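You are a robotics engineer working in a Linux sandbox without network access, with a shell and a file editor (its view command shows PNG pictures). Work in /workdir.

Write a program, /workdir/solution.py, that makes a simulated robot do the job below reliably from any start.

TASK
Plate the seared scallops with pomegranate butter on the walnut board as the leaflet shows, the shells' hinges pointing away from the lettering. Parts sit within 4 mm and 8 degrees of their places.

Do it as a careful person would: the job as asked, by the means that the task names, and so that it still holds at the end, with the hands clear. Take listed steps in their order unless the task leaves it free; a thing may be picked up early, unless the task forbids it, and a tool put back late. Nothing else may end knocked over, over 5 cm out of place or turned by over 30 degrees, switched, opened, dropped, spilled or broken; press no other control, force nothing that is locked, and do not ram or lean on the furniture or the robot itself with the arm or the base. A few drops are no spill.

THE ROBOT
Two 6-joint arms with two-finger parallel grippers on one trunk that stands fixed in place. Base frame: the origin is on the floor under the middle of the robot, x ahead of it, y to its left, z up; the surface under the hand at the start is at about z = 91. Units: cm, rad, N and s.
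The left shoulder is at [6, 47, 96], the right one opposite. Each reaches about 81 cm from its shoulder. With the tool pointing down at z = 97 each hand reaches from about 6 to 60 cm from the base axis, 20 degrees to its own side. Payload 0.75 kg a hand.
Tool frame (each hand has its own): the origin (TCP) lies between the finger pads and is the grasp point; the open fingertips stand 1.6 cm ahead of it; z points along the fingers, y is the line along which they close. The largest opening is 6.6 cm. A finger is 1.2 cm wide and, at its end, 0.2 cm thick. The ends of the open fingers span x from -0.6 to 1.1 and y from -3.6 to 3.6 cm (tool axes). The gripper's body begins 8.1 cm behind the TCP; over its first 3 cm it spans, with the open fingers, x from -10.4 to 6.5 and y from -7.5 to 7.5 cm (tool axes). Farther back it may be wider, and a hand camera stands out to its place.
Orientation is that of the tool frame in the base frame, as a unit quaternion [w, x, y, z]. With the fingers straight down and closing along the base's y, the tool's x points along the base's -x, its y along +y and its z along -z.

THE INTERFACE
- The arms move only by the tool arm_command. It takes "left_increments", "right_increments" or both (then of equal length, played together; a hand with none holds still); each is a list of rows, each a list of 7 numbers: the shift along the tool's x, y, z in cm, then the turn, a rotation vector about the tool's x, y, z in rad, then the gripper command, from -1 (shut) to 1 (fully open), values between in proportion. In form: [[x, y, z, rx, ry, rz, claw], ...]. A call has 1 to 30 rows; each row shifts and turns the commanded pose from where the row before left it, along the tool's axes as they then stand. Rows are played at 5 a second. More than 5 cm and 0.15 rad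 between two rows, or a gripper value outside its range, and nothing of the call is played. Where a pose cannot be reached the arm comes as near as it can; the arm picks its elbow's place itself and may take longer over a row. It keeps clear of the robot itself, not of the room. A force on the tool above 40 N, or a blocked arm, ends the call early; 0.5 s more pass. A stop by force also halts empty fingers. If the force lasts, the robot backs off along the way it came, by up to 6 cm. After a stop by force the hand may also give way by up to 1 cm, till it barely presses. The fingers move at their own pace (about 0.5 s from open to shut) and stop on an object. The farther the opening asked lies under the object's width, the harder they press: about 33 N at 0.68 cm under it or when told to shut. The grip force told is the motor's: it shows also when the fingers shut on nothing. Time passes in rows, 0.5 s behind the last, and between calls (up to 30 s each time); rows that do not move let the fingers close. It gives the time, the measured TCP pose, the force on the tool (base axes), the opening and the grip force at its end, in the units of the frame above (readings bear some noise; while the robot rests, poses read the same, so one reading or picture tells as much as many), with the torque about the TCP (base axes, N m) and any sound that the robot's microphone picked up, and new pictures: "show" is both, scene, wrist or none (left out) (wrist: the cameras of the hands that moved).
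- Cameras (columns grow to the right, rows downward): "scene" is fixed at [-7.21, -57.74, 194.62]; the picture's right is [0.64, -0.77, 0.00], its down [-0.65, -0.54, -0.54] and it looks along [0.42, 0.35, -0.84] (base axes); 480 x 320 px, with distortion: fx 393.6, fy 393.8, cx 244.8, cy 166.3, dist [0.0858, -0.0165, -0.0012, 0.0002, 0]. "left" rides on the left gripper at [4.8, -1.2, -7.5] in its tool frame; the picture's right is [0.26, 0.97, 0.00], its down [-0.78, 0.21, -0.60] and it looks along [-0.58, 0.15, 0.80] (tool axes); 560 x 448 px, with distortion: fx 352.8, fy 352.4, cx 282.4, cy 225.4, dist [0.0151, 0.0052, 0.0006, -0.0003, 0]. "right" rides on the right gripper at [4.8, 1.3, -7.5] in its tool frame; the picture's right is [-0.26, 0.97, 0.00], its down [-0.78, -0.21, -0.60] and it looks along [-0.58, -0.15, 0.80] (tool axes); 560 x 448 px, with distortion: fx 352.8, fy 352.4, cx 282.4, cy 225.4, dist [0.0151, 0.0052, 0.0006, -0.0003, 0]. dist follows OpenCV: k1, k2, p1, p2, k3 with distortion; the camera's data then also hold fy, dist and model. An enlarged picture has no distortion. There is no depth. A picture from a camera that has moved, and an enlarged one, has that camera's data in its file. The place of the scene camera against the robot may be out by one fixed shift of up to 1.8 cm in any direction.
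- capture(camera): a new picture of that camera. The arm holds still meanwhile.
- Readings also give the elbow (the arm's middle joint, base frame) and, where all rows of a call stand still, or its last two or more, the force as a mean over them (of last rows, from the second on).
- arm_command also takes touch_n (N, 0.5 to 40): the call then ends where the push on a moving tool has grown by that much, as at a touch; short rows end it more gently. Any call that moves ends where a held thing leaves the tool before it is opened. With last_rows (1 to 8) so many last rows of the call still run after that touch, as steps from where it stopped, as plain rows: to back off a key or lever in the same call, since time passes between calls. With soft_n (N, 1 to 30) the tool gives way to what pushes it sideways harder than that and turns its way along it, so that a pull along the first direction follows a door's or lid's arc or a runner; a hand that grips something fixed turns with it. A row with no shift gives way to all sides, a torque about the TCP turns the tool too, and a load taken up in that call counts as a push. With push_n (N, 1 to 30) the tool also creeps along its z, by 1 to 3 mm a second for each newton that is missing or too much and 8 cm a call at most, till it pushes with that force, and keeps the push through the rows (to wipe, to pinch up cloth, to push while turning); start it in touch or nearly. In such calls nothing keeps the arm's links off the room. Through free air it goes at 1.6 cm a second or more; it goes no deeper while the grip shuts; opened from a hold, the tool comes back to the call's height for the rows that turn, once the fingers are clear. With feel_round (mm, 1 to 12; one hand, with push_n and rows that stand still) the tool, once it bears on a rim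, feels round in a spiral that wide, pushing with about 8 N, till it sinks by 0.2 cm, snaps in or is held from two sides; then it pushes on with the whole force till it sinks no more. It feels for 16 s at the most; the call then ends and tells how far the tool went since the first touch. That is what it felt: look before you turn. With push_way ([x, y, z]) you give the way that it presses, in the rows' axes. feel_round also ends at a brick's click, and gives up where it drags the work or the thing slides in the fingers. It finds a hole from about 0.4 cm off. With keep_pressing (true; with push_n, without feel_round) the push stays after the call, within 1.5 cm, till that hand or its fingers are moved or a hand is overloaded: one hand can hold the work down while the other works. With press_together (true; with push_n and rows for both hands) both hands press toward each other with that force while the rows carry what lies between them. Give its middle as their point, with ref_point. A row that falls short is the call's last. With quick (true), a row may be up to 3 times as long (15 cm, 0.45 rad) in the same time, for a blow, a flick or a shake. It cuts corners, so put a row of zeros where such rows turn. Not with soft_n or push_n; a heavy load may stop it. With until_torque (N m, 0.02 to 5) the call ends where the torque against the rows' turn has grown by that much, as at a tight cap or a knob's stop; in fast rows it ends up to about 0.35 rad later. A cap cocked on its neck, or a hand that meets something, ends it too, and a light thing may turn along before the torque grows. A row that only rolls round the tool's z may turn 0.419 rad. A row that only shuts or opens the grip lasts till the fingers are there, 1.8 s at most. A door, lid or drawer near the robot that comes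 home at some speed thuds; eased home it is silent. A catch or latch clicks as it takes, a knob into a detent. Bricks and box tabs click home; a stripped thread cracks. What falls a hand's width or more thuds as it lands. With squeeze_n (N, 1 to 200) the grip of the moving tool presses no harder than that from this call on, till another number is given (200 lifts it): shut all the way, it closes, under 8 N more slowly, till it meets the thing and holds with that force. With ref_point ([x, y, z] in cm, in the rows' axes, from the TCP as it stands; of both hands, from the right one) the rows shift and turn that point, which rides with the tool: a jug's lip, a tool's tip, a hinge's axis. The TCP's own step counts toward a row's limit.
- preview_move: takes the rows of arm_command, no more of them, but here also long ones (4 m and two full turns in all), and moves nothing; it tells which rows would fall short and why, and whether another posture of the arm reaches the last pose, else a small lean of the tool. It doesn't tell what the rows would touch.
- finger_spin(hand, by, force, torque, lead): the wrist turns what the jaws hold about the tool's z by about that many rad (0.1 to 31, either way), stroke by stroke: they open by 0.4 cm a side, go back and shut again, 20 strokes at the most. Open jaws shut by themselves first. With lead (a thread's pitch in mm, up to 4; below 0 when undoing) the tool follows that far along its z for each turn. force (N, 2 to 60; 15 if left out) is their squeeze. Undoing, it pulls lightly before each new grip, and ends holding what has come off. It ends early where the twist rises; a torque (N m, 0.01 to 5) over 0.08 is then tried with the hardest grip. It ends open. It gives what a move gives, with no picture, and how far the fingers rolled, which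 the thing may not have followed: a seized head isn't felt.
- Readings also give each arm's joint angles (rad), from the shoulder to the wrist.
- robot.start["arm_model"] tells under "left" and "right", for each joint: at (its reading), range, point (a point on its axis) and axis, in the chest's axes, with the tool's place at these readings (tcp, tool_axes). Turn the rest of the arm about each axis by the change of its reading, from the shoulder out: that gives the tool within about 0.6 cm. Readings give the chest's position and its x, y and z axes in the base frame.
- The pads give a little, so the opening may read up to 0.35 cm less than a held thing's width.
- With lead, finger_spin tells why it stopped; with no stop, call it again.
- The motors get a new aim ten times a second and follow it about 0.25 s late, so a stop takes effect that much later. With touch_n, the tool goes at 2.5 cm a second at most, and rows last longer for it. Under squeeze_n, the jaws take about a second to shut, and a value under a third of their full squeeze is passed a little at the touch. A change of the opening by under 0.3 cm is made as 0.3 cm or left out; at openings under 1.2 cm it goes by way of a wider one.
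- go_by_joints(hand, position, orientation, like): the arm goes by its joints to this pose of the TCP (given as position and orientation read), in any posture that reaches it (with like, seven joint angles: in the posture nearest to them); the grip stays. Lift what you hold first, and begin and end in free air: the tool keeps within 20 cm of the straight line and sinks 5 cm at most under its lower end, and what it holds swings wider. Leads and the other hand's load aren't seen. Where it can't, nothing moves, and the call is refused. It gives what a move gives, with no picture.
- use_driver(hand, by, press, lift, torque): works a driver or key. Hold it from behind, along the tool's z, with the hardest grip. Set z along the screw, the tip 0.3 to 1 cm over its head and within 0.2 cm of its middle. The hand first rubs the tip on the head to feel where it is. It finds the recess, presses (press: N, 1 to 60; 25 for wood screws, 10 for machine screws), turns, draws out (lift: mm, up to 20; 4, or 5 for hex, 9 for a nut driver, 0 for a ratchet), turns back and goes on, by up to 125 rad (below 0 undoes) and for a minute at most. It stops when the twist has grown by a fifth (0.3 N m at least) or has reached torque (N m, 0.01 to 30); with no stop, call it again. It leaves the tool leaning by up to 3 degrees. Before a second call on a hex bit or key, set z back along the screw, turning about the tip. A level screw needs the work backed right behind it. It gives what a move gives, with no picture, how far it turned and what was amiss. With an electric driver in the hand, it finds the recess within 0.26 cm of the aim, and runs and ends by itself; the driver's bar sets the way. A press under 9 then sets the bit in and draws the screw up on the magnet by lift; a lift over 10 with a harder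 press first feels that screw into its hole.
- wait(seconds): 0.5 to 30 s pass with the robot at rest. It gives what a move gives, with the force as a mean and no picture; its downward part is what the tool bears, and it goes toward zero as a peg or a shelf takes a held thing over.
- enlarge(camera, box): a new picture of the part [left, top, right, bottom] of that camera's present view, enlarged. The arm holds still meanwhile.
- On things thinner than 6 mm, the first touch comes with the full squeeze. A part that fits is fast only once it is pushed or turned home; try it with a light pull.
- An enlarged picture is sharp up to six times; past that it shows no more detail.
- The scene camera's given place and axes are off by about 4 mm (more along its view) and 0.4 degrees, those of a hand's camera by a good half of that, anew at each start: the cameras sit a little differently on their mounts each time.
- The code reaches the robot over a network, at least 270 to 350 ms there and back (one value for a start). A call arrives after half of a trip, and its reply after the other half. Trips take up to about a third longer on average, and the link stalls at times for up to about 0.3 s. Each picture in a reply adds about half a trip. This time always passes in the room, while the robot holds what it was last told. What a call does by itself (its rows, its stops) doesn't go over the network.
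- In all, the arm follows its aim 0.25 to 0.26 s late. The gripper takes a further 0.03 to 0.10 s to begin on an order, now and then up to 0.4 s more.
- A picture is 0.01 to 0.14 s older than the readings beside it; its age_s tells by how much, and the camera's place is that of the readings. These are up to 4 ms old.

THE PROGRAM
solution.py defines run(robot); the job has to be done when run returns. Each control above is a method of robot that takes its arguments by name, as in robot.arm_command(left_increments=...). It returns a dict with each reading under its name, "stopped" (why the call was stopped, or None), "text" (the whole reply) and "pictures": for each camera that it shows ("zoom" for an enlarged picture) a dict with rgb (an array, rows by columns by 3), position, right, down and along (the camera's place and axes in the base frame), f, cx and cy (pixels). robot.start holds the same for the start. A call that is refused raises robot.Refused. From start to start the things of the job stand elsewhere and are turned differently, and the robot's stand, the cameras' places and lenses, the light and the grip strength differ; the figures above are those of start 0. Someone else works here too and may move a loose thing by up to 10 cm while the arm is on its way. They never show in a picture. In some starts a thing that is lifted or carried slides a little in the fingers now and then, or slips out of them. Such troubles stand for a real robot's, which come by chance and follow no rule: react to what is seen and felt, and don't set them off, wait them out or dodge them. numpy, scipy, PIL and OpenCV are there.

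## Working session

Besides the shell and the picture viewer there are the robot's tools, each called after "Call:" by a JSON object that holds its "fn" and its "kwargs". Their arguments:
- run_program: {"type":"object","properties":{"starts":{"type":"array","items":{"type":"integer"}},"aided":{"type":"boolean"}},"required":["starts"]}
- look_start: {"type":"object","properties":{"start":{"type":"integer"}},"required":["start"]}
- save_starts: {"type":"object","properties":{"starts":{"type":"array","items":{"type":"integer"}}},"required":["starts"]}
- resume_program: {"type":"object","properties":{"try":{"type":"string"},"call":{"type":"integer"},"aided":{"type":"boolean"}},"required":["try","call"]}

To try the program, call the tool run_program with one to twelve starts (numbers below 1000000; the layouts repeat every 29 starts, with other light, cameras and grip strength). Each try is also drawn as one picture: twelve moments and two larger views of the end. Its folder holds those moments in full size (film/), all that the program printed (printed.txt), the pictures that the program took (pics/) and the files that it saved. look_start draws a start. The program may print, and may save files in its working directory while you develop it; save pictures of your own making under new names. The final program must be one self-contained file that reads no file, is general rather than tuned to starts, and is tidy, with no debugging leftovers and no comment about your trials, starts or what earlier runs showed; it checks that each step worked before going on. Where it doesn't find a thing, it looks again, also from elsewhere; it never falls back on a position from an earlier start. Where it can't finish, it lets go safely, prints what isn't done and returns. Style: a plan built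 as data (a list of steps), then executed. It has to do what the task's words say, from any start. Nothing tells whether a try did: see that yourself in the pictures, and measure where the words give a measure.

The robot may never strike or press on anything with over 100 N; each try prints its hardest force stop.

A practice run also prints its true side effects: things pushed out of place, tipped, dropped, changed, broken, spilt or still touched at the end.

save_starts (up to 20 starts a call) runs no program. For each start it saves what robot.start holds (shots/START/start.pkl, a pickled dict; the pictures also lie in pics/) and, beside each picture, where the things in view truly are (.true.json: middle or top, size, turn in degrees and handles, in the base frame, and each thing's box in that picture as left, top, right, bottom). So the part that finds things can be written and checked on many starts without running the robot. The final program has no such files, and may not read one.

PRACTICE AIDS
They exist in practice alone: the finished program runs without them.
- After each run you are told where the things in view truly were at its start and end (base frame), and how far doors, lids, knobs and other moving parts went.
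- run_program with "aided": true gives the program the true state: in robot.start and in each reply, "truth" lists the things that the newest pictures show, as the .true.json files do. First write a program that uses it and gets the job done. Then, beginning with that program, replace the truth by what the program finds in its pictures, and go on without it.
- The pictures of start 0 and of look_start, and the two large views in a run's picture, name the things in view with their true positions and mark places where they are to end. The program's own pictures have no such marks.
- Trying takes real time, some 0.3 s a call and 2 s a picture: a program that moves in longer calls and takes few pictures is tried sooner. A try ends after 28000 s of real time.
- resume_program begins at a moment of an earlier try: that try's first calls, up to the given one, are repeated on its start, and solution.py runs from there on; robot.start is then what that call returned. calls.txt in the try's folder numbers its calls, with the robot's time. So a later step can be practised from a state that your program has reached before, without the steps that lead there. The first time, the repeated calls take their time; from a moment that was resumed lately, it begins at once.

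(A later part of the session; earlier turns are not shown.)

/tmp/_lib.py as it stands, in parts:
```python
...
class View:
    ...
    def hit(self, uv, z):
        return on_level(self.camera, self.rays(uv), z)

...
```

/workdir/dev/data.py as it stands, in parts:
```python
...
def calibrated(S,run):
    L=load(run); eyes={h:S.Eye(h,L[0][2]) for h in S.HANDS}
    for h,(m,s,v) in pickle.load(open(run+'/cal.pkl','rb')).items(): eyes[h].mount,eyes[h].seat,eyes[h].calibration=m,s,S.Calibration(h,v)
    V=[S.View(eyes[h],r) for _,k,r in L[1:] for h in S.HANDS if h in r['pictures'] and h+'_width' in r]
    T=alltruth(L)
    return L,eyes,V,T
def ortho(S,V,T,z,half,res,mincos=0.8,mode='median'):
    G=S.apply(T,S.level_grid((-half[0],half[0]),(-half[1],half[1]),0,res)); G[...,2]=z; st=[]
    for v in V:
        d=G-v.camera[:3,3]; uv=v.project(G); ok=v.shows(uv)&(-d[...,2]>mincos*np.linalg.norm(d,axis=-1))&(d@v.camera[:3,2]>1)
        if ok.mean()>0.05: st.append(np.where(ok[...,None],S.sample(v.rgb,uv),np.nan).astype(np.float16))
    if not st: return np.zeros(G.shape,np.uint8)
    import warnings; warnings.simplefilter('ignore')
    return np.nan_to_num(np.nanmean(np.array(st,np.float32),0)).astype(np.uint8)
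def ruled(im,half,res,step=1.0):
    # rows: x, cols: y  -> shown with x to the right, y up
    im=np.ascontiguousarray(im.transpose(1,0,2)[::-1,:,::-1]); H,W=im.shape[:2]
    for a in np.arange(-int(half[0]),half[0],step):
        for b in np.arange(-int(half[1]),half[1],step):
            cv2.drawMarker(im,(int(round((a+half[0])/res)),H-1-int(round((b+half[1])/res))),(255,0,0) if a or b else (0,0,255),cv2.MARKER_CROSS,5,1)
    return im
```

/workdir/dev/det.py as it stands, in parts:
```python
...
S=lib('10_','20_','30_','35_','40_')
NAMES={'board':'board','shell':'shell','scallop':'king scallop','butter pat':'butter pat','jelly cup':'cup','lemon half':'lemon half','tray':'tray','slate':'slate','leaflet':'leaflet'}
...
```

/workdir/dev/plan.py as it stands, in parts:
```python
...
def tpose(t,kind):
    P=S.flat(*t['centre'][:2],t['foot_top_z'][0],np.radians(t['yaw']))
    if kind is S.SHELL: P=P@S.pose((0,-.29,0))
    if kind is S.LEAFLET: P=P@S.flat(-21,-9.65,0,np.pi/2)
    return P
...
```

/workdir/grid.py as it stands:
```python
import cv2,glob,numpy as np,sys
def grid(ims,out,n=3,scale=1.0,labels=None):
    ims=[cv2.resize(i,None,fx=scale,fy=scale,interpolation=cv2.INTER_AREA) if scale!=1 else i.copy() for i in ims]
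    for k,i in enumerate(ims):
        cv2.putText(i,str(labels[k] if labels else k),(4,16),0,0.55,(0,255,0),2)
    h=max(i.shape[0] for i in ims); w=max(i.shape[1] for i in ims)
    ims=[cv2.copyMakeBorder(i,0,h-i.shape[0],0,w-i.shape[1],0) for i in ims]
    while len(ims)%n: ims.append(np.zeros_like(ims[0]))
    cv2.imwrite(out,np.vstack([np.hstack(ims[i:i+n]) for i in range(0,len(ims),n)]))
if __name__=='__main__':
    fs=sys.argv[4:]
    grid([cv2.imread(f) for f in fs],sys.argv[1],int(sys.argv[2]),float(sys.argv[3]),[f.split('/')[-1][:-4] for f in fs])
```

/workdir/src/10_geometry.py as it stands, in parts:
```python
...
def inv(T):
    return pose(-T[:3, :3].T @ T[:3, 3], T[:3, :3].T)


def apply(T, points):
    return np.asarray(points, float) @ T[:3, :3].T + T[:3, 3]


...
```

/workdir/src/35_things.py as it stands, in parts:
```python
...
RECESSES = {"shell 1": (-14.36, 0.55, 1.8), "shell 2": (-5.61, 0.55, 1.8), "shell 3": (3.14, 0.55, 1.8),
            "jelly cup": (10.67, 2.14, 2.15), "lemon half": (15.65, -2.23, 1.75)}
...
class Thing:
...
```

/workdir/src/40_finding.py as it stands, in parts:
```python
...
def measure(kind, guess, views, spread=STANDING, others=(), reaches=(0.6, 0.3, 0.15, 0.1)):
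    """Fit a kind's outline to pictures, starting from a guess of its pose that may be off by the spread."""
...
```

```bash
cd /workdir && sed -n 14,75p runs/014_start8/printed.txt | cut -c1-170; grep -c TROUBLE runs/014_start8/printed.txt; cd runs/014_start8/fits; ls | sed -n 1,40p | tr '\n' ' '
```

```text
[50] STEP shell shell 1
[50] carry shell left cost 1.5 last at [46.8 41.9 94.1] span 39 h 29 t 22 -> at [47.9 28.4 95.6] span 43 h 0 t 22
[58]   sink err z mm 2.4 at [47.02, 41.81, 95.12]
    fit14 confirm shell at [43.21 39.84 91.02] d [-0.2  0.1 -0. ] r [ 0.   0.  -0.1] tilt 0.0 share 0.90 n 60 like 0.96 doubt [0.5 0.6 0.7]
[60]   sink err z mm 0.3 at [47.03, 41.84, 93.86]
[61]   sink err z mm 0.0 at [46.94, 41.88, 93.03]
[62] fingers 0 -> 3.68 18.8
    fit15 in_hand shell at [43.38 39.7  95.48] d [-1.2 -0.1  1. ] r [ 0.7 -0.   0.1] tilt 6.4 share 0.94 n 48 like 0.75 doubt [0.8 0.7 0.5]
[71]   sink err z mm 0.7 at [43.88, 28.34, 93.7]
    fit16 in_hand shell at [43.89 28.32 93.67] d [-0.3 -0.1  0.1] r [ 0.3 -0.7 -0.2] tilt 2.5 share 0.93 n 46 like 0.91 doubt [0.9 0.4 0.5]
    fit17 confirm board at [43.43 14.2  90.96] d [3.5 1.3 0.3] r [ 0.1 -0.1  0.5] tilt 0.1 share 0.86 n 14 like 0.86 doubt [1.2 3.5 1. ]
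[80]   sink err z mm 0.5 at [44.11, 28.46, 93.73]
    fit18 in_hand shell at [44.12 28.45 93.65] d [-0.1 -0.  -0.1] r [-0.1 -0.3  0. ] tilt 2.4 share 0.89 n 46 like 0.87 doubt [0.8 0.4 0.5]
    fit19 confirm board at [43.46 14.28 90.96] d [3.8 2.1 0.3] r [ 0.1 -0.1  0.4] tilt 0.1 share 0.92 n 13 like 0.81 doubt [1.2 2.8 1. ]
[82]   sink err z mm 3.6 at [44.26, 28.4, 92.95]
    fit20 inspect shell at [44.05 28.41 92.8 ] d [-1.4  0.4  0.5] r [ 2.  -9.9 -1. ] tilt 10.8 share 0.98 n 206 like 0.99 doubt [0.1 0.1 0.2]
[88] inspect shell [0.1 2.7 2.7] [10.8 -0.6]
[88] STEP shell shell 2
[88] carry shell left cost 1.1 last at [45.3 61.4 94.1] span 38 h 35 t 22 -> at [47.8 19.6 95.6] span 47 h 0 t 22
[96]   sink err z mm 1.7 at [45.47, 61.47, 95.04]
    fit21 confirm shell at [41.95 59.02 91.02] d [-0.5  0.1  0.1] r [-0.1  0.1 -0.2] tilt 0.1 share 0.85 n 59 like 0.92 doubt [0.5 0.7 0.7]
[98]   sink err z mm 0.5 at [45.52, 61.49, 93.87]
[99]   sink err z mm 3.0 at [45.49, 61.45, 93.32]
[100] fingers 0 -> 3.68 18.9
    fit22 in_hand shell at [42.24 58.97 94.14] d [0.2 0.6 1.1] r [ 0.5  0.1 -0.1] tilt 4.5 share 0.78 n 51 like 0.77 doubt [0.7 0.8 0.5]
[109]   sink err z mm 0.1 at [43.83, 19.55, 93.64]
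    fit23 in_hand shell at [43.78 19.49 93.62] d [-0.7 -0.1  0.3] r [ 0.2 -0.8  0.1] tilt 2.6 share 0.88 n 50 like 0.91 doubt [0.9 0.5 0.6]
    fit24 confirm board at [43.08 14.07 90.93] d [0. 0. 0.] r [0. 0. 0.] tilt 0.0 share 0.00 n 0 like 0.91 doubt [inf inf inf]
    fit25 in_hand shell at [43.78 19.41 96.94] d [-0.4 -0.   0.3] r [ 0.1 -0.2  0.1] tilt 6.7 share 0.92 n 49 like 0.84 doubt [0.9 0.4 0.5]
[119]   sink err z mm 1.8 at [42.16, 59.05, 92.3]
    fit26 in_hand shell at [42.19 58.96 92.13] d [ 0.2  0.2 -1.3] r [ 0.5 -1.7 -0.2] tilt 3.8 share 0.85 n 52 like 0.80 doubt [0.8 0.9 0.7]
[121]   sink err z mm 0.6 at [42.1, 59.11, 91.08]
[122] TROUBLE the board is not where it was
[124] find again board
    fit27 <genexpr> board at [43.45 14.12 90.65] d [ 4.5 -0.8 -2.8] r [  0.9 -12.4  -1.1] tilt 12.4 share 0.48 n 291 like 0.96 doubt [0.2 0.2 0.7]
    fit28 <genexpr> board at [43.29 14.11 90.63] d [ 2.9  1.1 -3. ] r [-0.3 -8.1 -1.6] tilt 8.1 share 0.38 n 293 like 0.97 doubt [0.2 0.2 0.7]
[137] found [43.5 14.1 90.6]
[137] find again shell
    fit29 <genexpr> shell at [42.2  59.12 91.06] d [ 0.  -0.8  0.6] r [-0.2  0.7 -5.5] tilt 0.7 share 0.96 n 336 like 0.98 doubt [0.1 0.1 0.2]
    fit30 <genexpr> shell at [42.2  59.12 91.06] d [ 0.  -0.8  0.6] r [-0.2  0.7 -5.5] tilt 0.7 share 0.96 n 336 like 0.98 doubt [0.1 0.1 0.2]
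[149] found [42.2 59.1 91.1]
[149] carry shell left cost 7.0 last at [45.3 61.3 94.2] span 38 h 34 t 22 -> at [47.5 19.6 95.6] span 47 h -1 t 22
[158]   sink err z mm 2.0 at [45.54, 61.54, 95.24]
    fit31 confirm shell at [42.13 59.09 91.05] d [-1.  -0.4 -0.1] r [-0.1  0.   0.1] tilt 0.1 share 0.88 n 59 like 0.89 doubt [0.5 0.6 0.7]
[167]   sink err z mm 0.6 at [45.38, 61.31, 95.09]
    fit32 confirm shell at [42.18 59.09 91.03] d [ 0.5 -0.  -0.2] r [ 0.  -0.1  0.1] tilt 0.1 share 0.84 n 64 like 0.93 doubt [0.5 0.6 0.6]
[169]   sink err z mm -0.6 at [45.35, 61.27, 93.9]
[170]   sink err z mm 1.1 at [45.47, 61.27, 93.26]
[171] fingers 0 -> 3.68 19.7
    fit33 in_hand shell at [42.53 59.19 94.4 ] d [1.2 0.9 1.4] r [ 1.1 -0.3  0.4] tilt 5.4 share 0.89 n 53 like 0.80 doubt [0.5 0.6 0.3]
[180]   sink err z mm 2.1 at [43.88, 19.51, 93.74]
    fit34 in_hand shell at [43.89 19.53 93.65] d [-0.  -0.  -0.2] r [ 0.3 -0.6  0.2] tilt 2.3 share 0.86 n 51 like 0.89 doubt [0.7 0.4 0.4]
    fit35 confirm board at [43.45 14.12 90.65] d [0. 0. 0.] r [0. 0. 0.] tilt 12.4 share 0.00 n 0 like 0.77 doubt [inf inf inf]
    fit36 in_hand shell at [43.76 19.59 97.01] d [-0.7  0.1  0.3] r [ 0.  -0.3  0.3] tilt 6.2 share 0.86 n 51 like 0.83 doubt [0.8 0.4 0.5]
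[190]   sink err z mm 1.6 at [42.49, 59.15, 92.28]
    fit37 in_hand shell at [42.57 59.11 92.14] d [ 0.5  0.3 -0.7] r [0.4 0.  0.4] tilt 2.4 share 0.87 n 52 like 0.78 doubt [0.5 0.6 0.4]
[199]   sink err z mm 1.3 at [42.45, 59.18, 92.26]
    fit38 in_hand shell at [42.53 59.13 92.16] d [ 0.2  0.1 -0.4] r [ 0.6 -0.2  0.3] tilt 2.2 share 0.85 n 53 like 0.79 doubt [0.5 0.6 0.3]
[201]   sink err z mm 2.4 at [42.44, 59.2, 91.27]
[202] TROUBLE the board is not where it was
[204] find again board
    fit39 <genexpr> board at [43.13 14.13 90.85] d [ 1.3 -0.7 -1.5] r [-0.2  0.  -0.7] tilt 0.2 share 0.87 n 276 like 0.95 doubt [0.2 0.3 0.5]
8
014_0_confirm.jpg 015_0_in_hand.jpg 016_0_in_hand.jpg 017_0_confirm.jpg 018_0_in_hand.jpg 019_0_confirm.jpg 020_0_inspect.jpg 020_1_inspect.jpg 021_0_confirm.jpg 022_0_in_hand.jpg 023_0_in_hand.jpg 024_0_confirm.jpg 025_0_in_hand.jpg 026_0_in_hand.jpg 027_0_<genexpr>.jpg 027_1_<genexpr>.jpg 027_2_<genexpr>.jpg 028_0_<genexpr>.jpg 028_1_<genexpr>.jpg 028_2_<genexpr>.jpg 029_0_<genexpr>.jpg 029_1_<genexpr>.jpg 029_2_<genexpr>.jpg 030_0_<genexpr>.jpg 030_1_<genexpr>.jpg 030_2_<genexpr>.jpg 031_0_confirm.jpg 032_0_confirm.jpg 033_0_in_hand.jpg 034_0_in_hand.jpg 035_0_confirm.jpg 036_0_in_hand.jpg 037_0_in_hand.jpg 038_0_in_hand.jpg 039_0_<genexpr>.jpg 039_1_<genexpr>.jpg 039_2_<genexpr>.jpg 040_0_<genexpr>.jpg 040_1_<genexpr>.jpg 040_2_<genexpr>.jpg 
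```

```bash
cd /workdir/runs/014_start8/fits && python3 /workdir/grid.py /workdir/view/a.png 3 0.85 015_0* 017_0* 019_0* 020_0* 020_1* 024_0*
```

```text
(no output)
```

View /workdir/view/a.png

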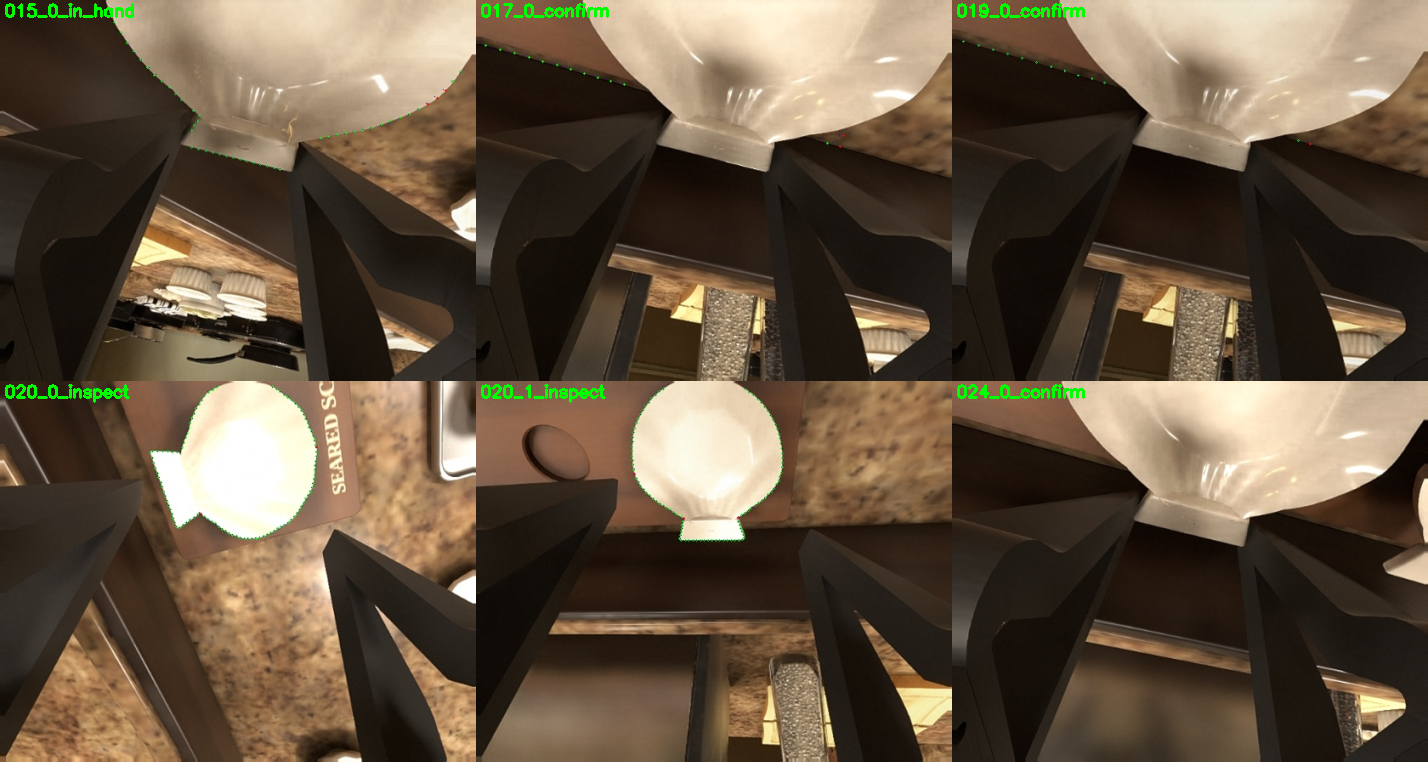

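```bash
cd /workdir && cat > /tmp/a.py <<'E'
import sys; sys.path.insert(0,'/workdir/dev')
from fit import *
from scipy.optimize import least_squares
res={}; ims=[]
for run in sorted(glob.glob('runs/009_*')):
    L,eyes,V,T=calibrated(S,run)
    th=[S.Thing(k,tpose(t,k)) for k in (S.BOARD,S.LEAFLET,S.SHELL,S.CUP,S.LEMON,S.SCALLOP) for t in T if NAMES[k.name] in t['name']]
    f=S.measure(S.BOARD,th[0].pose,V,S.STANDING*[1,1,1e-3,1e-2,1e-2,1],th[1:],(1,.6,.3,.15,.1)); B=f.pose; rows={}
    for v,p,fo,nr,w in f.traces:
        lab=np.where(abs(p[:,1]-5.75)<.01,'v+',np.where(abs(p[:,1]+5.75)<.01,'v-',np.where(abs(p[:,0]-19)<.01,'u+',np.where(abs(p[:,0]+19)<.01,'u-','r'))))
        for i,(u,vv,r) in enumerate(S.RECESSES.values()): lab[abs(np.hypot(p[:,0]-u,p[:,1]-vv)-r)<.05]='r%d'%i
        cam=S.apply(S.inv(B),v.camera[:3,3]); hit=S.apply(S.inv(B),v.hit(fo,93.0))
        for l,a,h,ww in zip(lab,p,hit,w):
            if ww>.1: rows.setdefault(l,[]).append([*a[:2],*h[:2],*((a[:2]-cam[:2])/(cam[2]-2))])
    o=run[-8:]
    for l in sorted(rows):
        R=np.array(rows[l])
        if l[0]=='r':
            u,vv,r=list(S.RECESSES.values())[int(l[1])]; n=(R[:,:2]-[u,vv])/r; e=((R[:,2:4]-R[:,:2])*n).sum(1); A=np.c_[n,np.ones(len(n)),(R[:,4:]*n).sum(1)]
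        else:
            n=np.array({'v+':[0,1],'v-':[0,-1],'u+':[1,0],'u-':[-1,0]}[l]); e=(R[:,2:4]-R[:,:2])@n; A=np.c_[np.ones(len(e)),R[:,4:]@n]
        x=least_squares(lambda x:A@x-e,np.zeros(A.shape[1]),loss='cauchy',f_scale=.04).x; o+=' %s%s'%(l,(x*10).round(1))
    print(o)
    if len(ims)<3: ims.append(ruled(ortho(S,V,B,93,(20,7),.03,.75),(20,7),.03,100))
grid(ims[:2],'view/a.png',1)
E
python3 /tmp/a.py
```

```text
9_start1 r0[ 0.6  0.1 -0.6 -0.9] r1[ 0.3  0.2 -0.7 -1.2] r2[ 0.1  0.3 -0.7 -1.2] r3[-0.2  0.6  0.  -1.3] r4[-0.1  0.6 -0.  -1.4] u+[-0.1 -0.5] u-[-0.7 -0.4] v+[-0.7  0.2] v-[-0.6 -0.3]
_start12 r0[ 0.5  0.3 -0.8 -1. ] r1[ 0.2  0.4 -0.8 -1. ] r2[-0.2  0.5 -0.9 -0.8] r3[-0.4  1.  -0.2 -1.1] r4[-0.2  0.8 -0.2 -1.3] u+[-0.3 -0.2] u-[-0.4 -0.3] v+[0.1 0. ] v-[-0.6 -0.1]
_start18 r0[ 0.6  0.3 -0.4 -1. ] r1[ 0.2  0.3 -0.5 -1. ] r2[-0.3  0.3 -0.6 -1.1] r3[-0.5  0.2 -0.1 -1.1] r4[-0.5  0.  -0.6 -0.9] u+[-0.2 -0.2] u-[-0.8 -0.4] v+[-0.7  0.1] v-[0. 0.]
_start21 r0[ 1.   0.4 -0.8 -0.9] r1[ 0.6  0.4 -0.8 -1. ] r2[-0.1  0.5 -0.6 -1.1] r3[-0.3  0.8  0.1 -1.3] r4[-0.4  0.4  0.1 -1.2] u+[-0.3 -0.6] u-[-0.9 -0.2] v+[-0.1 -0.2] v-[-0.6 -0.1]
_start23 r0[ 0.5  0.  -0.6 -0.9] r1[ 0.1  0.5 -0.5 -1.2] r2[-0.   0.3 -1.  -0.9] r3[-0.9  1.5 -0.3 -1.7] r4[-0.3  0.5 -0.3 -1.2] u+[-0.4 -0.7] u-[-0.3 -0.2] v+[ 0.4 -0.5] v-[-0.5 -0. ]
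_start27 r0[ 0.   0.2 -0.8 -1. ] r1[ 0.2  0.1 -0.8 -1.1] r2[-0.1  0.2 -0.7 -1. ] r3[-0.3  0.4 -0.1 -1.2] r4[-0.   0.4 -0.2 -1.3] u+[ 0.1 -0.5] u-[-0.3 -0.6] v+[-0.2  0.1] v-[-0.4 -0.2]
```

View /workdir/view/a.png

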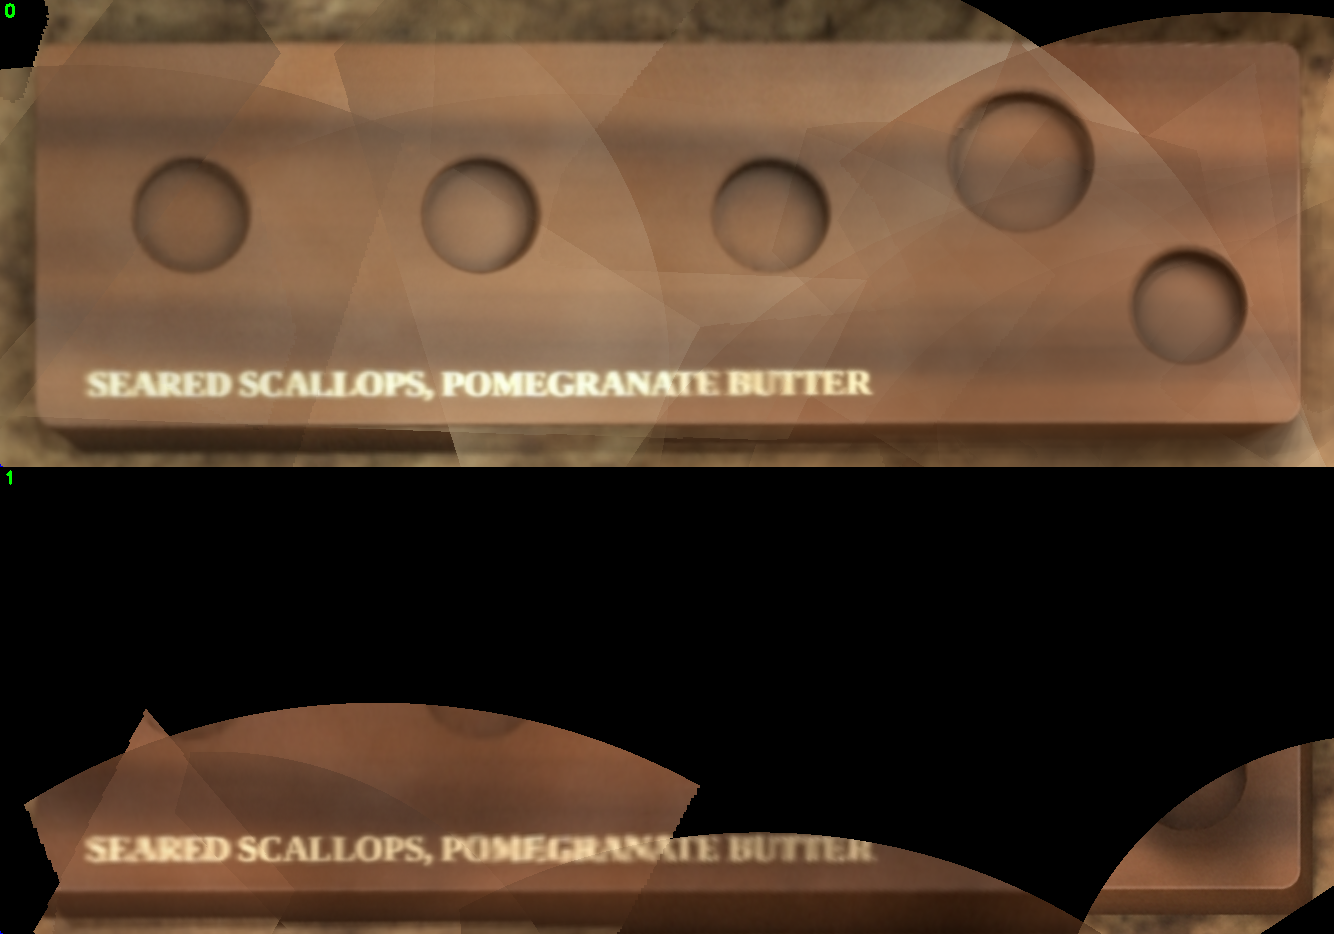

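```bash
cd /workdir && wc -l src/*.py dev/*.py && cat mk.sh && cat src/10_geometry.py src/20_views.py
```

```text
   179 src/10_geometry.py
   135 src/20_views.py
   119 src/30_calibrate.py
   192 src/35_things.py
   220 src/40_finding.py
   128 src/50_arm.py
   216 src/60_planning.py
   387 src/70_cook.py
    24 dev/cal.py
    46 dev/col.py
    42 dev/data.py
    26 dev/det.py
    37 dev/e5.py
    17 dev/e6.py
    21 dev/fing.py
    49 dev/fing2.py
    33 dev/fit.py
    30 dev/logger.py
    16 dev/pat.py
    44 dev/plan.py
    15 dev/t1.py
    39 dev/trace.py
     6 dev/x1.py
  2021 total
#!/bin/sh
# mk.sh [extra dev files]: build solution.py for a development run
cd /workdir; cat src/*.py "$@" dev/logger.py > solution.py; python3 -m py_compile solution.py
"""Plate three scallops in shells, with butter, jelly and lemon, on the walnut board.

The arms calibrate themselves on the pattern of the counter, survey it with the hand cameras, and
then work through PLAN. Each part is found anew before it is taken, measured in the fingers before
it is set down, and measured again where it lies. Lengths are in cm.
"""
import itertools
from dataclasses import dataclass, field

import cv2
import numpy as np
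from scipy.ndimage import gaussian_filter1d
from scipy.spatial import ConvexHull
from scipy.spatial.distance import cdist
from scipy.spatial.transform import Rotation

TABLE = 91.0
HANDS = ("left", "right")
OPEN = 6.6
UP = np.array([0.0, 0.0, 1.0])


class Trouble(Exception):
    """A step did not work out."""


# ---------------------------------------------------------------- poses

def rot_x(a):
    c, s = np.cos(a), np.sin(a)
    return np.array([[1.0, 0, 0], [0, c, -s], [0, s, c]])


def rot_y(a):
    c, s = np.cos(a), np.sin(a)
    return np.array([[c, 0, s], [0, 1.0, 0], [-s, 0, c]])


def rot_z(a):
    c, s = np.cos(a), np.sin(a)
    return np.array([[c, -s, 0], [s, c, 0], [0, 0, 1.0]])


def rot(vector):
    return cv2.Rodrigues(np.asarray(vector, float))[0]


def rotvec(matrix):
    return Rotation.from_matrix(matrix).as_rotvec()


def wrap(a):
    return (a + np.pi) % (2 * np.pi) - np.pi


def pose(position=(0, 0, 0), rotation=None):
    T = np.eye(4)
    T[:3, 3] = position
    if rotation is not None:
        T[:3, :3] = rotation
    return T


def inv(T):
    return pose(-T[:3, :3].T @ T[:3, 3], T[:3, :3].T)


def apply(T, points):
    return np.asarray(points, float) @ T[:3, :3].T + T[:3, 3]


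def shifted(T, shift):
    return pose(T[:3, 3] + shift, T[:3, :3])


def flat(x, y, z, yaw=0.0):
    return pose((x, y, z), rot_z(yaw))


def yaw_of(T):
    return np.arctan2(T[1, 0] - T[0, 1], T[0, 0] + T[1, 1])


def tilt_of(T):
    return np.arccos(np.clip(T[2, 2], -1, 1))


def levelled(T):
    return flat(*T[:3, 3], yaw_of(T))


def apart(A, B):
    """Distance between two poses, seen from above."""
    return np.linalg.norm(A[:2, 3] - B[:2, 3])


def pointing(heading, tilt=0.0, lean=0.0):
    """Tool axes with the fingers down and the camera facing the heading (all in degrees).

    The tilt swings the fingers toward the heading, the lean swings them to the left of it.
    """
    heading, tilt, lean = np.radians([heading, tilt, lean])
    return rot_z(heading) @ rot_x(lean) @ rot_y(-tilt) @ np.diag([-1.0, 1.0, -1.0])


def ring(radius, z, count=48):
    a = np.arange(count) * 2 * np.pi / count
    return np.stack([radius * np.cos(a), radius * np.sin(a), np.full(count, float(z))], 1)


# ---------------------------------------------------------------- kinematics

SHOULDER = {"left": np.array([6.0, 47.0, 96.0]), "right": np.array([6.0, -47.0, 96.0])}
UPPER_ARM, FOREARM, HAND = np.hypot(30.0, 6.0), 30.0, 20.0
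ELBOW_BEND = np.arctan2(6.0, 30.0)
REACH = 59.3


def joints_for(hand, T):
    """Joint angles of the ideal arm for a tool pose; beyond its reach the arm is taken as straight."""
    wrist = T[:3, 3] - HAND * T[:3, 2] - SHOULDER[hand]
    span = np.clip(np.linalg.norm(wrist), 5.0, UPPER_ARM + FOREARM - 1e-6)
    rise = np.arccos((UPPER_ARM ** 2 + span ** 2 - FOREARM ** 2) / (2 * UPPER_ARM * span))
    bend = np.arccos((span ** 2 - UPPER_ARM ** 2 - FOREARM ** 2) / (2 * UPPER_ARM * FOREARM))
    waist = np.arctan2(wrist[1], wrist[0])
    shoulder = np.arctan2(np.hypot(wrist[0], wrist[1]), wrist[2]) - rise - ELBOW_BEND
    elbow = bend + ELBOW_BEND
    M = (rot_z(waist) @ rot_y(shoulder + elbow)).T @ T[:3, :3]
    return np.array([waist, shoulder, elbow, np.arctan2(M[1, 2], M[0, 2]),
                     np.arccos(np.clip(M[2, 2], -1, 1)), np.arctan2(M[2, 1], -M[2, 0])])


def links(hand, q):
    """Elbow, wrist and tool pose of the ideal arm."""
    waist = rot_z(q[0])
    forearm = waist @ rot_y(q[1] + q[2])
    elbow = SHOULDER[hand] + UPPER_ARM * (waist @ rot_y(q[1] + ELBOW_BEND))[:, 2]
    wrist = elbow + FOREARM * forearm[:, 2]
    R = forearm @ rot_z(q[3]) @ rot_y(q[4]) @ rot_z(q[5])
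    return elbow, wrist, pose(wrist + HAND * R[:, 2], R)


def reachable(hand, T, reach=REACH):
    if not 25.0 < np.linalg.norm(T[:3, 3] - HAND * T[:3, 2] - SHOULDER[hand]) < reach:
        return False
    q = joints_for(hand, T)
    return abs(q[0]) < 1.9 and abs(q[3]) < 1.2 and 0.45 < q[4] < 2.12 and abs(q[5]) < 2.95


def weight_on(q):
    """How hard the arm's weight pulls at each joint, in arbitrary units."""
    forearm = np.sin(q[1] + q[2])
    hand = forearm * np.cos(q[4]) + np.cos(q[1] + q[2]) * np.sin(q[4]) * np.cos(q[3])
    return np.array([0, np.sin(q[1] + ELBOW_BEND) + 0.6 * forearm + 0.15 * hand, forearm + 0.25 * hand,
                     -forearm * np.sin(q[3]) * np.sin(q[4]), hand, 0])


class Calibration:
    """How an arm truly stands when its motors read certain angles."""

    # joint zeros, sag under the arm's weight, place and tilt of the foot, place and turn of the tool
    SPREAD = np.r_[np.radians([2, 2, 2, 3, 3, 3]), np.radians([0.3] * 4), 0.3, 0.3, 0.5,
                   np.radians([0.5, 0.5]), [0.06] * 3, np.radians([0.25] * 3)]

    def __init__(self, hand, values=None):
        self.hand = hand
        self.values = v = np.zeros(len(self.SPREAD)) if values is None else values
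        self.foot = pose(SHOULDER[hand] + v[10:13], rot([v[13], v[14], 0])) @ pose(-SHOULDER[hand])
        self.play = pose(v[15:18], rot(v[18:21]))

    def error(self, q):
        return self.values[:6] + np.r_[0, self.values[6:10], 0] * weight_on(q)

    def tool(self, q):
        return self.foot @ links(self.hand, q + self.error(q))[2] @ self.play

    def joints(self, T):
        q = joints_for(self.hand, inv(self.foot) @ T @ inv(self.play))
        return q - self.error(q - self.error(q))


# ---------------------------------------------------------------- pictures

# Corners of a finger in tool axes, with y counted outward from its pad.
BLADE = np.array([[0.84, 0, 1.6], [0.84, 0.28, 1.6], [-0.12, 0, 1.6], [-0.12, 0.28, 1.6],
                  [1.83, 2.09, -3.0], [-2.27, 0.59, -4.5], [2.05, 0.55, -4.0], [2.05, 2.5, -4.0],
                  [-2.27, 2.5, -4.5]])
KNUCKLE = np.array([[x, y, z] for y in (0.4, 2.6)
                    for x, z in ((2.0, -3.8), (2.7, -4.5), (2.85, -5.1), (2.4, -6.4), (-3.2, -7.0), (-2.3, -4.6))])


def both_fingers(corners, width):
    return [(corners + [0, width / 2, 0]) * [1, side, 1] for side in (-1, 1)]


def camera_pose(picture):
    u, _, vt = np.linalg.svd(np.array([picture["right"], picture["down"], picture["along"]], float).T)
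    return pose(picture["position"], u @ vt)


def tool_pose(reply, hand):
    w, x, y, z = reply[hand + "_orientation"]
    return pose(reply[hand + "_position"], Rotation.from_quat([x, y, z, w]).as_matrix())


def sample(image, uv):
    uv = np.asarray(uv, np.float32)
    return cv2.remap(image, uv[..., 0], uv[..., 1], cv2.INTER_LINEAR, borderMode=cv2.BORDER_REPLICATE)


class Eye:
    """The camera of a hand: where the readings put it on the tool, and where it truly sits."""

    def __init__(self, hand, reply):
        self.hand = hand
        self.mount = inv(tool_pose(reply, hand)) @ camera_pose(reply["pictures"][hand])
        self.seat = self.mount
        self.calibration = Calibration(hand)
        self.counter = np.array([150.0, 120.0, 90.0])


class View:
    """A picture of a hand's camera, freed of distortion."""

    def __init__(self, eye, reply):
        picture = reply["pictures"][eye.hand]
        self.eye, self.hand, self.width = eye, eye.hand, reply[eye.hand + "_width"]
        self.K = np.array([[picture["f"], 0, picture["cx"]],
                           [0, picture.get("fy", picture["f"]), picture["cy"]], [0, 0, 1.0]])
        self.size = picture["rgb"].shape[1::-1]
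        maps = cv2.initUndistortRectifyMap(self.K, np.array(picture.get("dist", np.zeros(5)), float), None,
                                           self.K, self.size, cv2.CV_32FC1)
        self.rgb = cv2.remap(picture["rgb"], *maps, cv2.INTER_CUBIC, borderMode=cv2.BORDER_REPLICATE)
        self.framed = (maps[0] > 2) & (maps[0] < self.size[0] - 3) & (maps[1] > 2) & (maps[1] < self.size[1] - 3)
        self.camera_read, self.tool_read = camera_pose(picture), tool_pose(reply, eye.hand)
        self.settle()

    def settle(self):
        """Work out from where the picture was taken, and which of its pixels the fingers leave free."""
        self.q = joints_for(self.hand, self.camera_read @ inv(self.eye.mount))
        self.tool = self.eye.calibration.tool(self.q)
        self.camera = self.tool @ self.eye.seat
        fingers = both_fingers(BLADE, self.width) + both_fingers(KNUCKLE, self.width)
        self.free = self.framed & ~self.covered([apply(self.tool, part) for part in fingers], 4)

    def pixels(self, seen):
        """Pixels of points given in the camera's axes."""
        return (seen / np.maximum(seen[..., 2:], 0.3)) @ self.K[:2].T

    def project(self, points):
        return self.pixels(apply(inv(self.camera), points))

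    def rays(self, uv):
        """Directions of pixels in the camera's axes."""
        uv = np.asarray(uv, float)
        return np.concatenate([uv, np.ones_like(uv[..., :1])], -1) @ np.linalg.inv(self.K).T

    def hit(self, uv, z):
        return on_level(self.camera, self.rays(uv), z)

    def covered(self, pieces, margin=0):
        """Pixels that convex pieces cover."""
        mask = np.zeros(self.size[::-1], np.uint8)
        for piece in pieces:
            seen = apply(inv(self.camera), piece)
            front, back = seen[seen[:, 2] > 1], seen[seen[:, 2] <= 1]
            if not len(front):
                continue
            cuts = front[:, None] + (back - front[:, None]) * (front[:, None, 2:] - 1) / (front[:, None, 2:] - back[:, 2:])
            hull = cv2.convexHull(self.pixels(np.r_[front, cuts.reshape(-1, 3)]).round().astype(np.int32))
            cv2.fillConvexPoly(mask, hull, 1)
            if margin:
                cv2.polylines(mask, [hull], True, 1, 2 * margin)
        return mask > 0

    def tints(self):
        """Redness, blueness and brightness of each pixel against the counter, as logarithms."""
        r, g, b = np.moveaxis(np.log((cv2.GaussianBlur(self.rgb.astype(np.float32), (0, 0), 0.8) + 4)
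                                     / (self.eye.counter + 4).astype(np.float32)), -1, 0)
        return r - g, b - g, (r + g + b) / 3

    def from_above(self, image, corner, step, shape):
        """An image of this view laid on a level grid whose rows run along x."""
        E = inv(self.camera)
        H = self.K @ np.stack([E[:3, 1] * step, E[:3, 0] * step, apply(E, corner)], 1)
        return cv2.warpPerspective(image, H, shape[::-1], flags=cv2.INTER_LINEAR | cv2.WARP_INVERSE_MAP)

    def shows(self, uv, mask=None):
        u, v = np.moveaxis(np.round(uv).astype(int), -1, 0)
        inside = (u >= 0) & (v >= 0) & (u < self.size[0]) & (v < self.size[1])
        return inside & (self.free if mask is None else mask)[np.where(inside, v, 0), np.where(inside, u, 0)]


def on_level(camera, rays, z):
    d = rays @ camera[:3, :3].T
    return camera[:3, 3] + d * (z - camera[2, 3]) / np.minimum(d[..., 2:], -1e-3)


def level_grid(x, y, z, step):
    """Points of a level rectangle as a picture whose rows run along x."""
    return np.stack(np.broadcast_arrays(np.arange(*x, step)[:, None], np.arange(*y, step)[None, :], z), -1)


def gauss_newton(residuals, values, spread, widths, centre=None):
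    """Robust least squares with a prior of the given spread; outliers lose weight beyond each width in turn."""
    values, spread = np.array(values, float), np.asarray(spread, float)
    centre = np.zeros_like(values) if centre is None else centre
    for width in widths:
        r = residuals(values)
        J = np.stack([(residuals(values + 1e-4 * step) - r) * 1e4 for step in np.diag(spread)], 1)
        weight = 1 / (1 + (r / width) ** 2)
        H = J.T @ (J * weight[:, None]) + np.eye(len(values))
        values = values - spread * np.linalg.solve(H, J.T @ (weight * r) + (values - centre) / spread)
    return values, np.linalg.inv(H) * np.outer(spread, spread)
```

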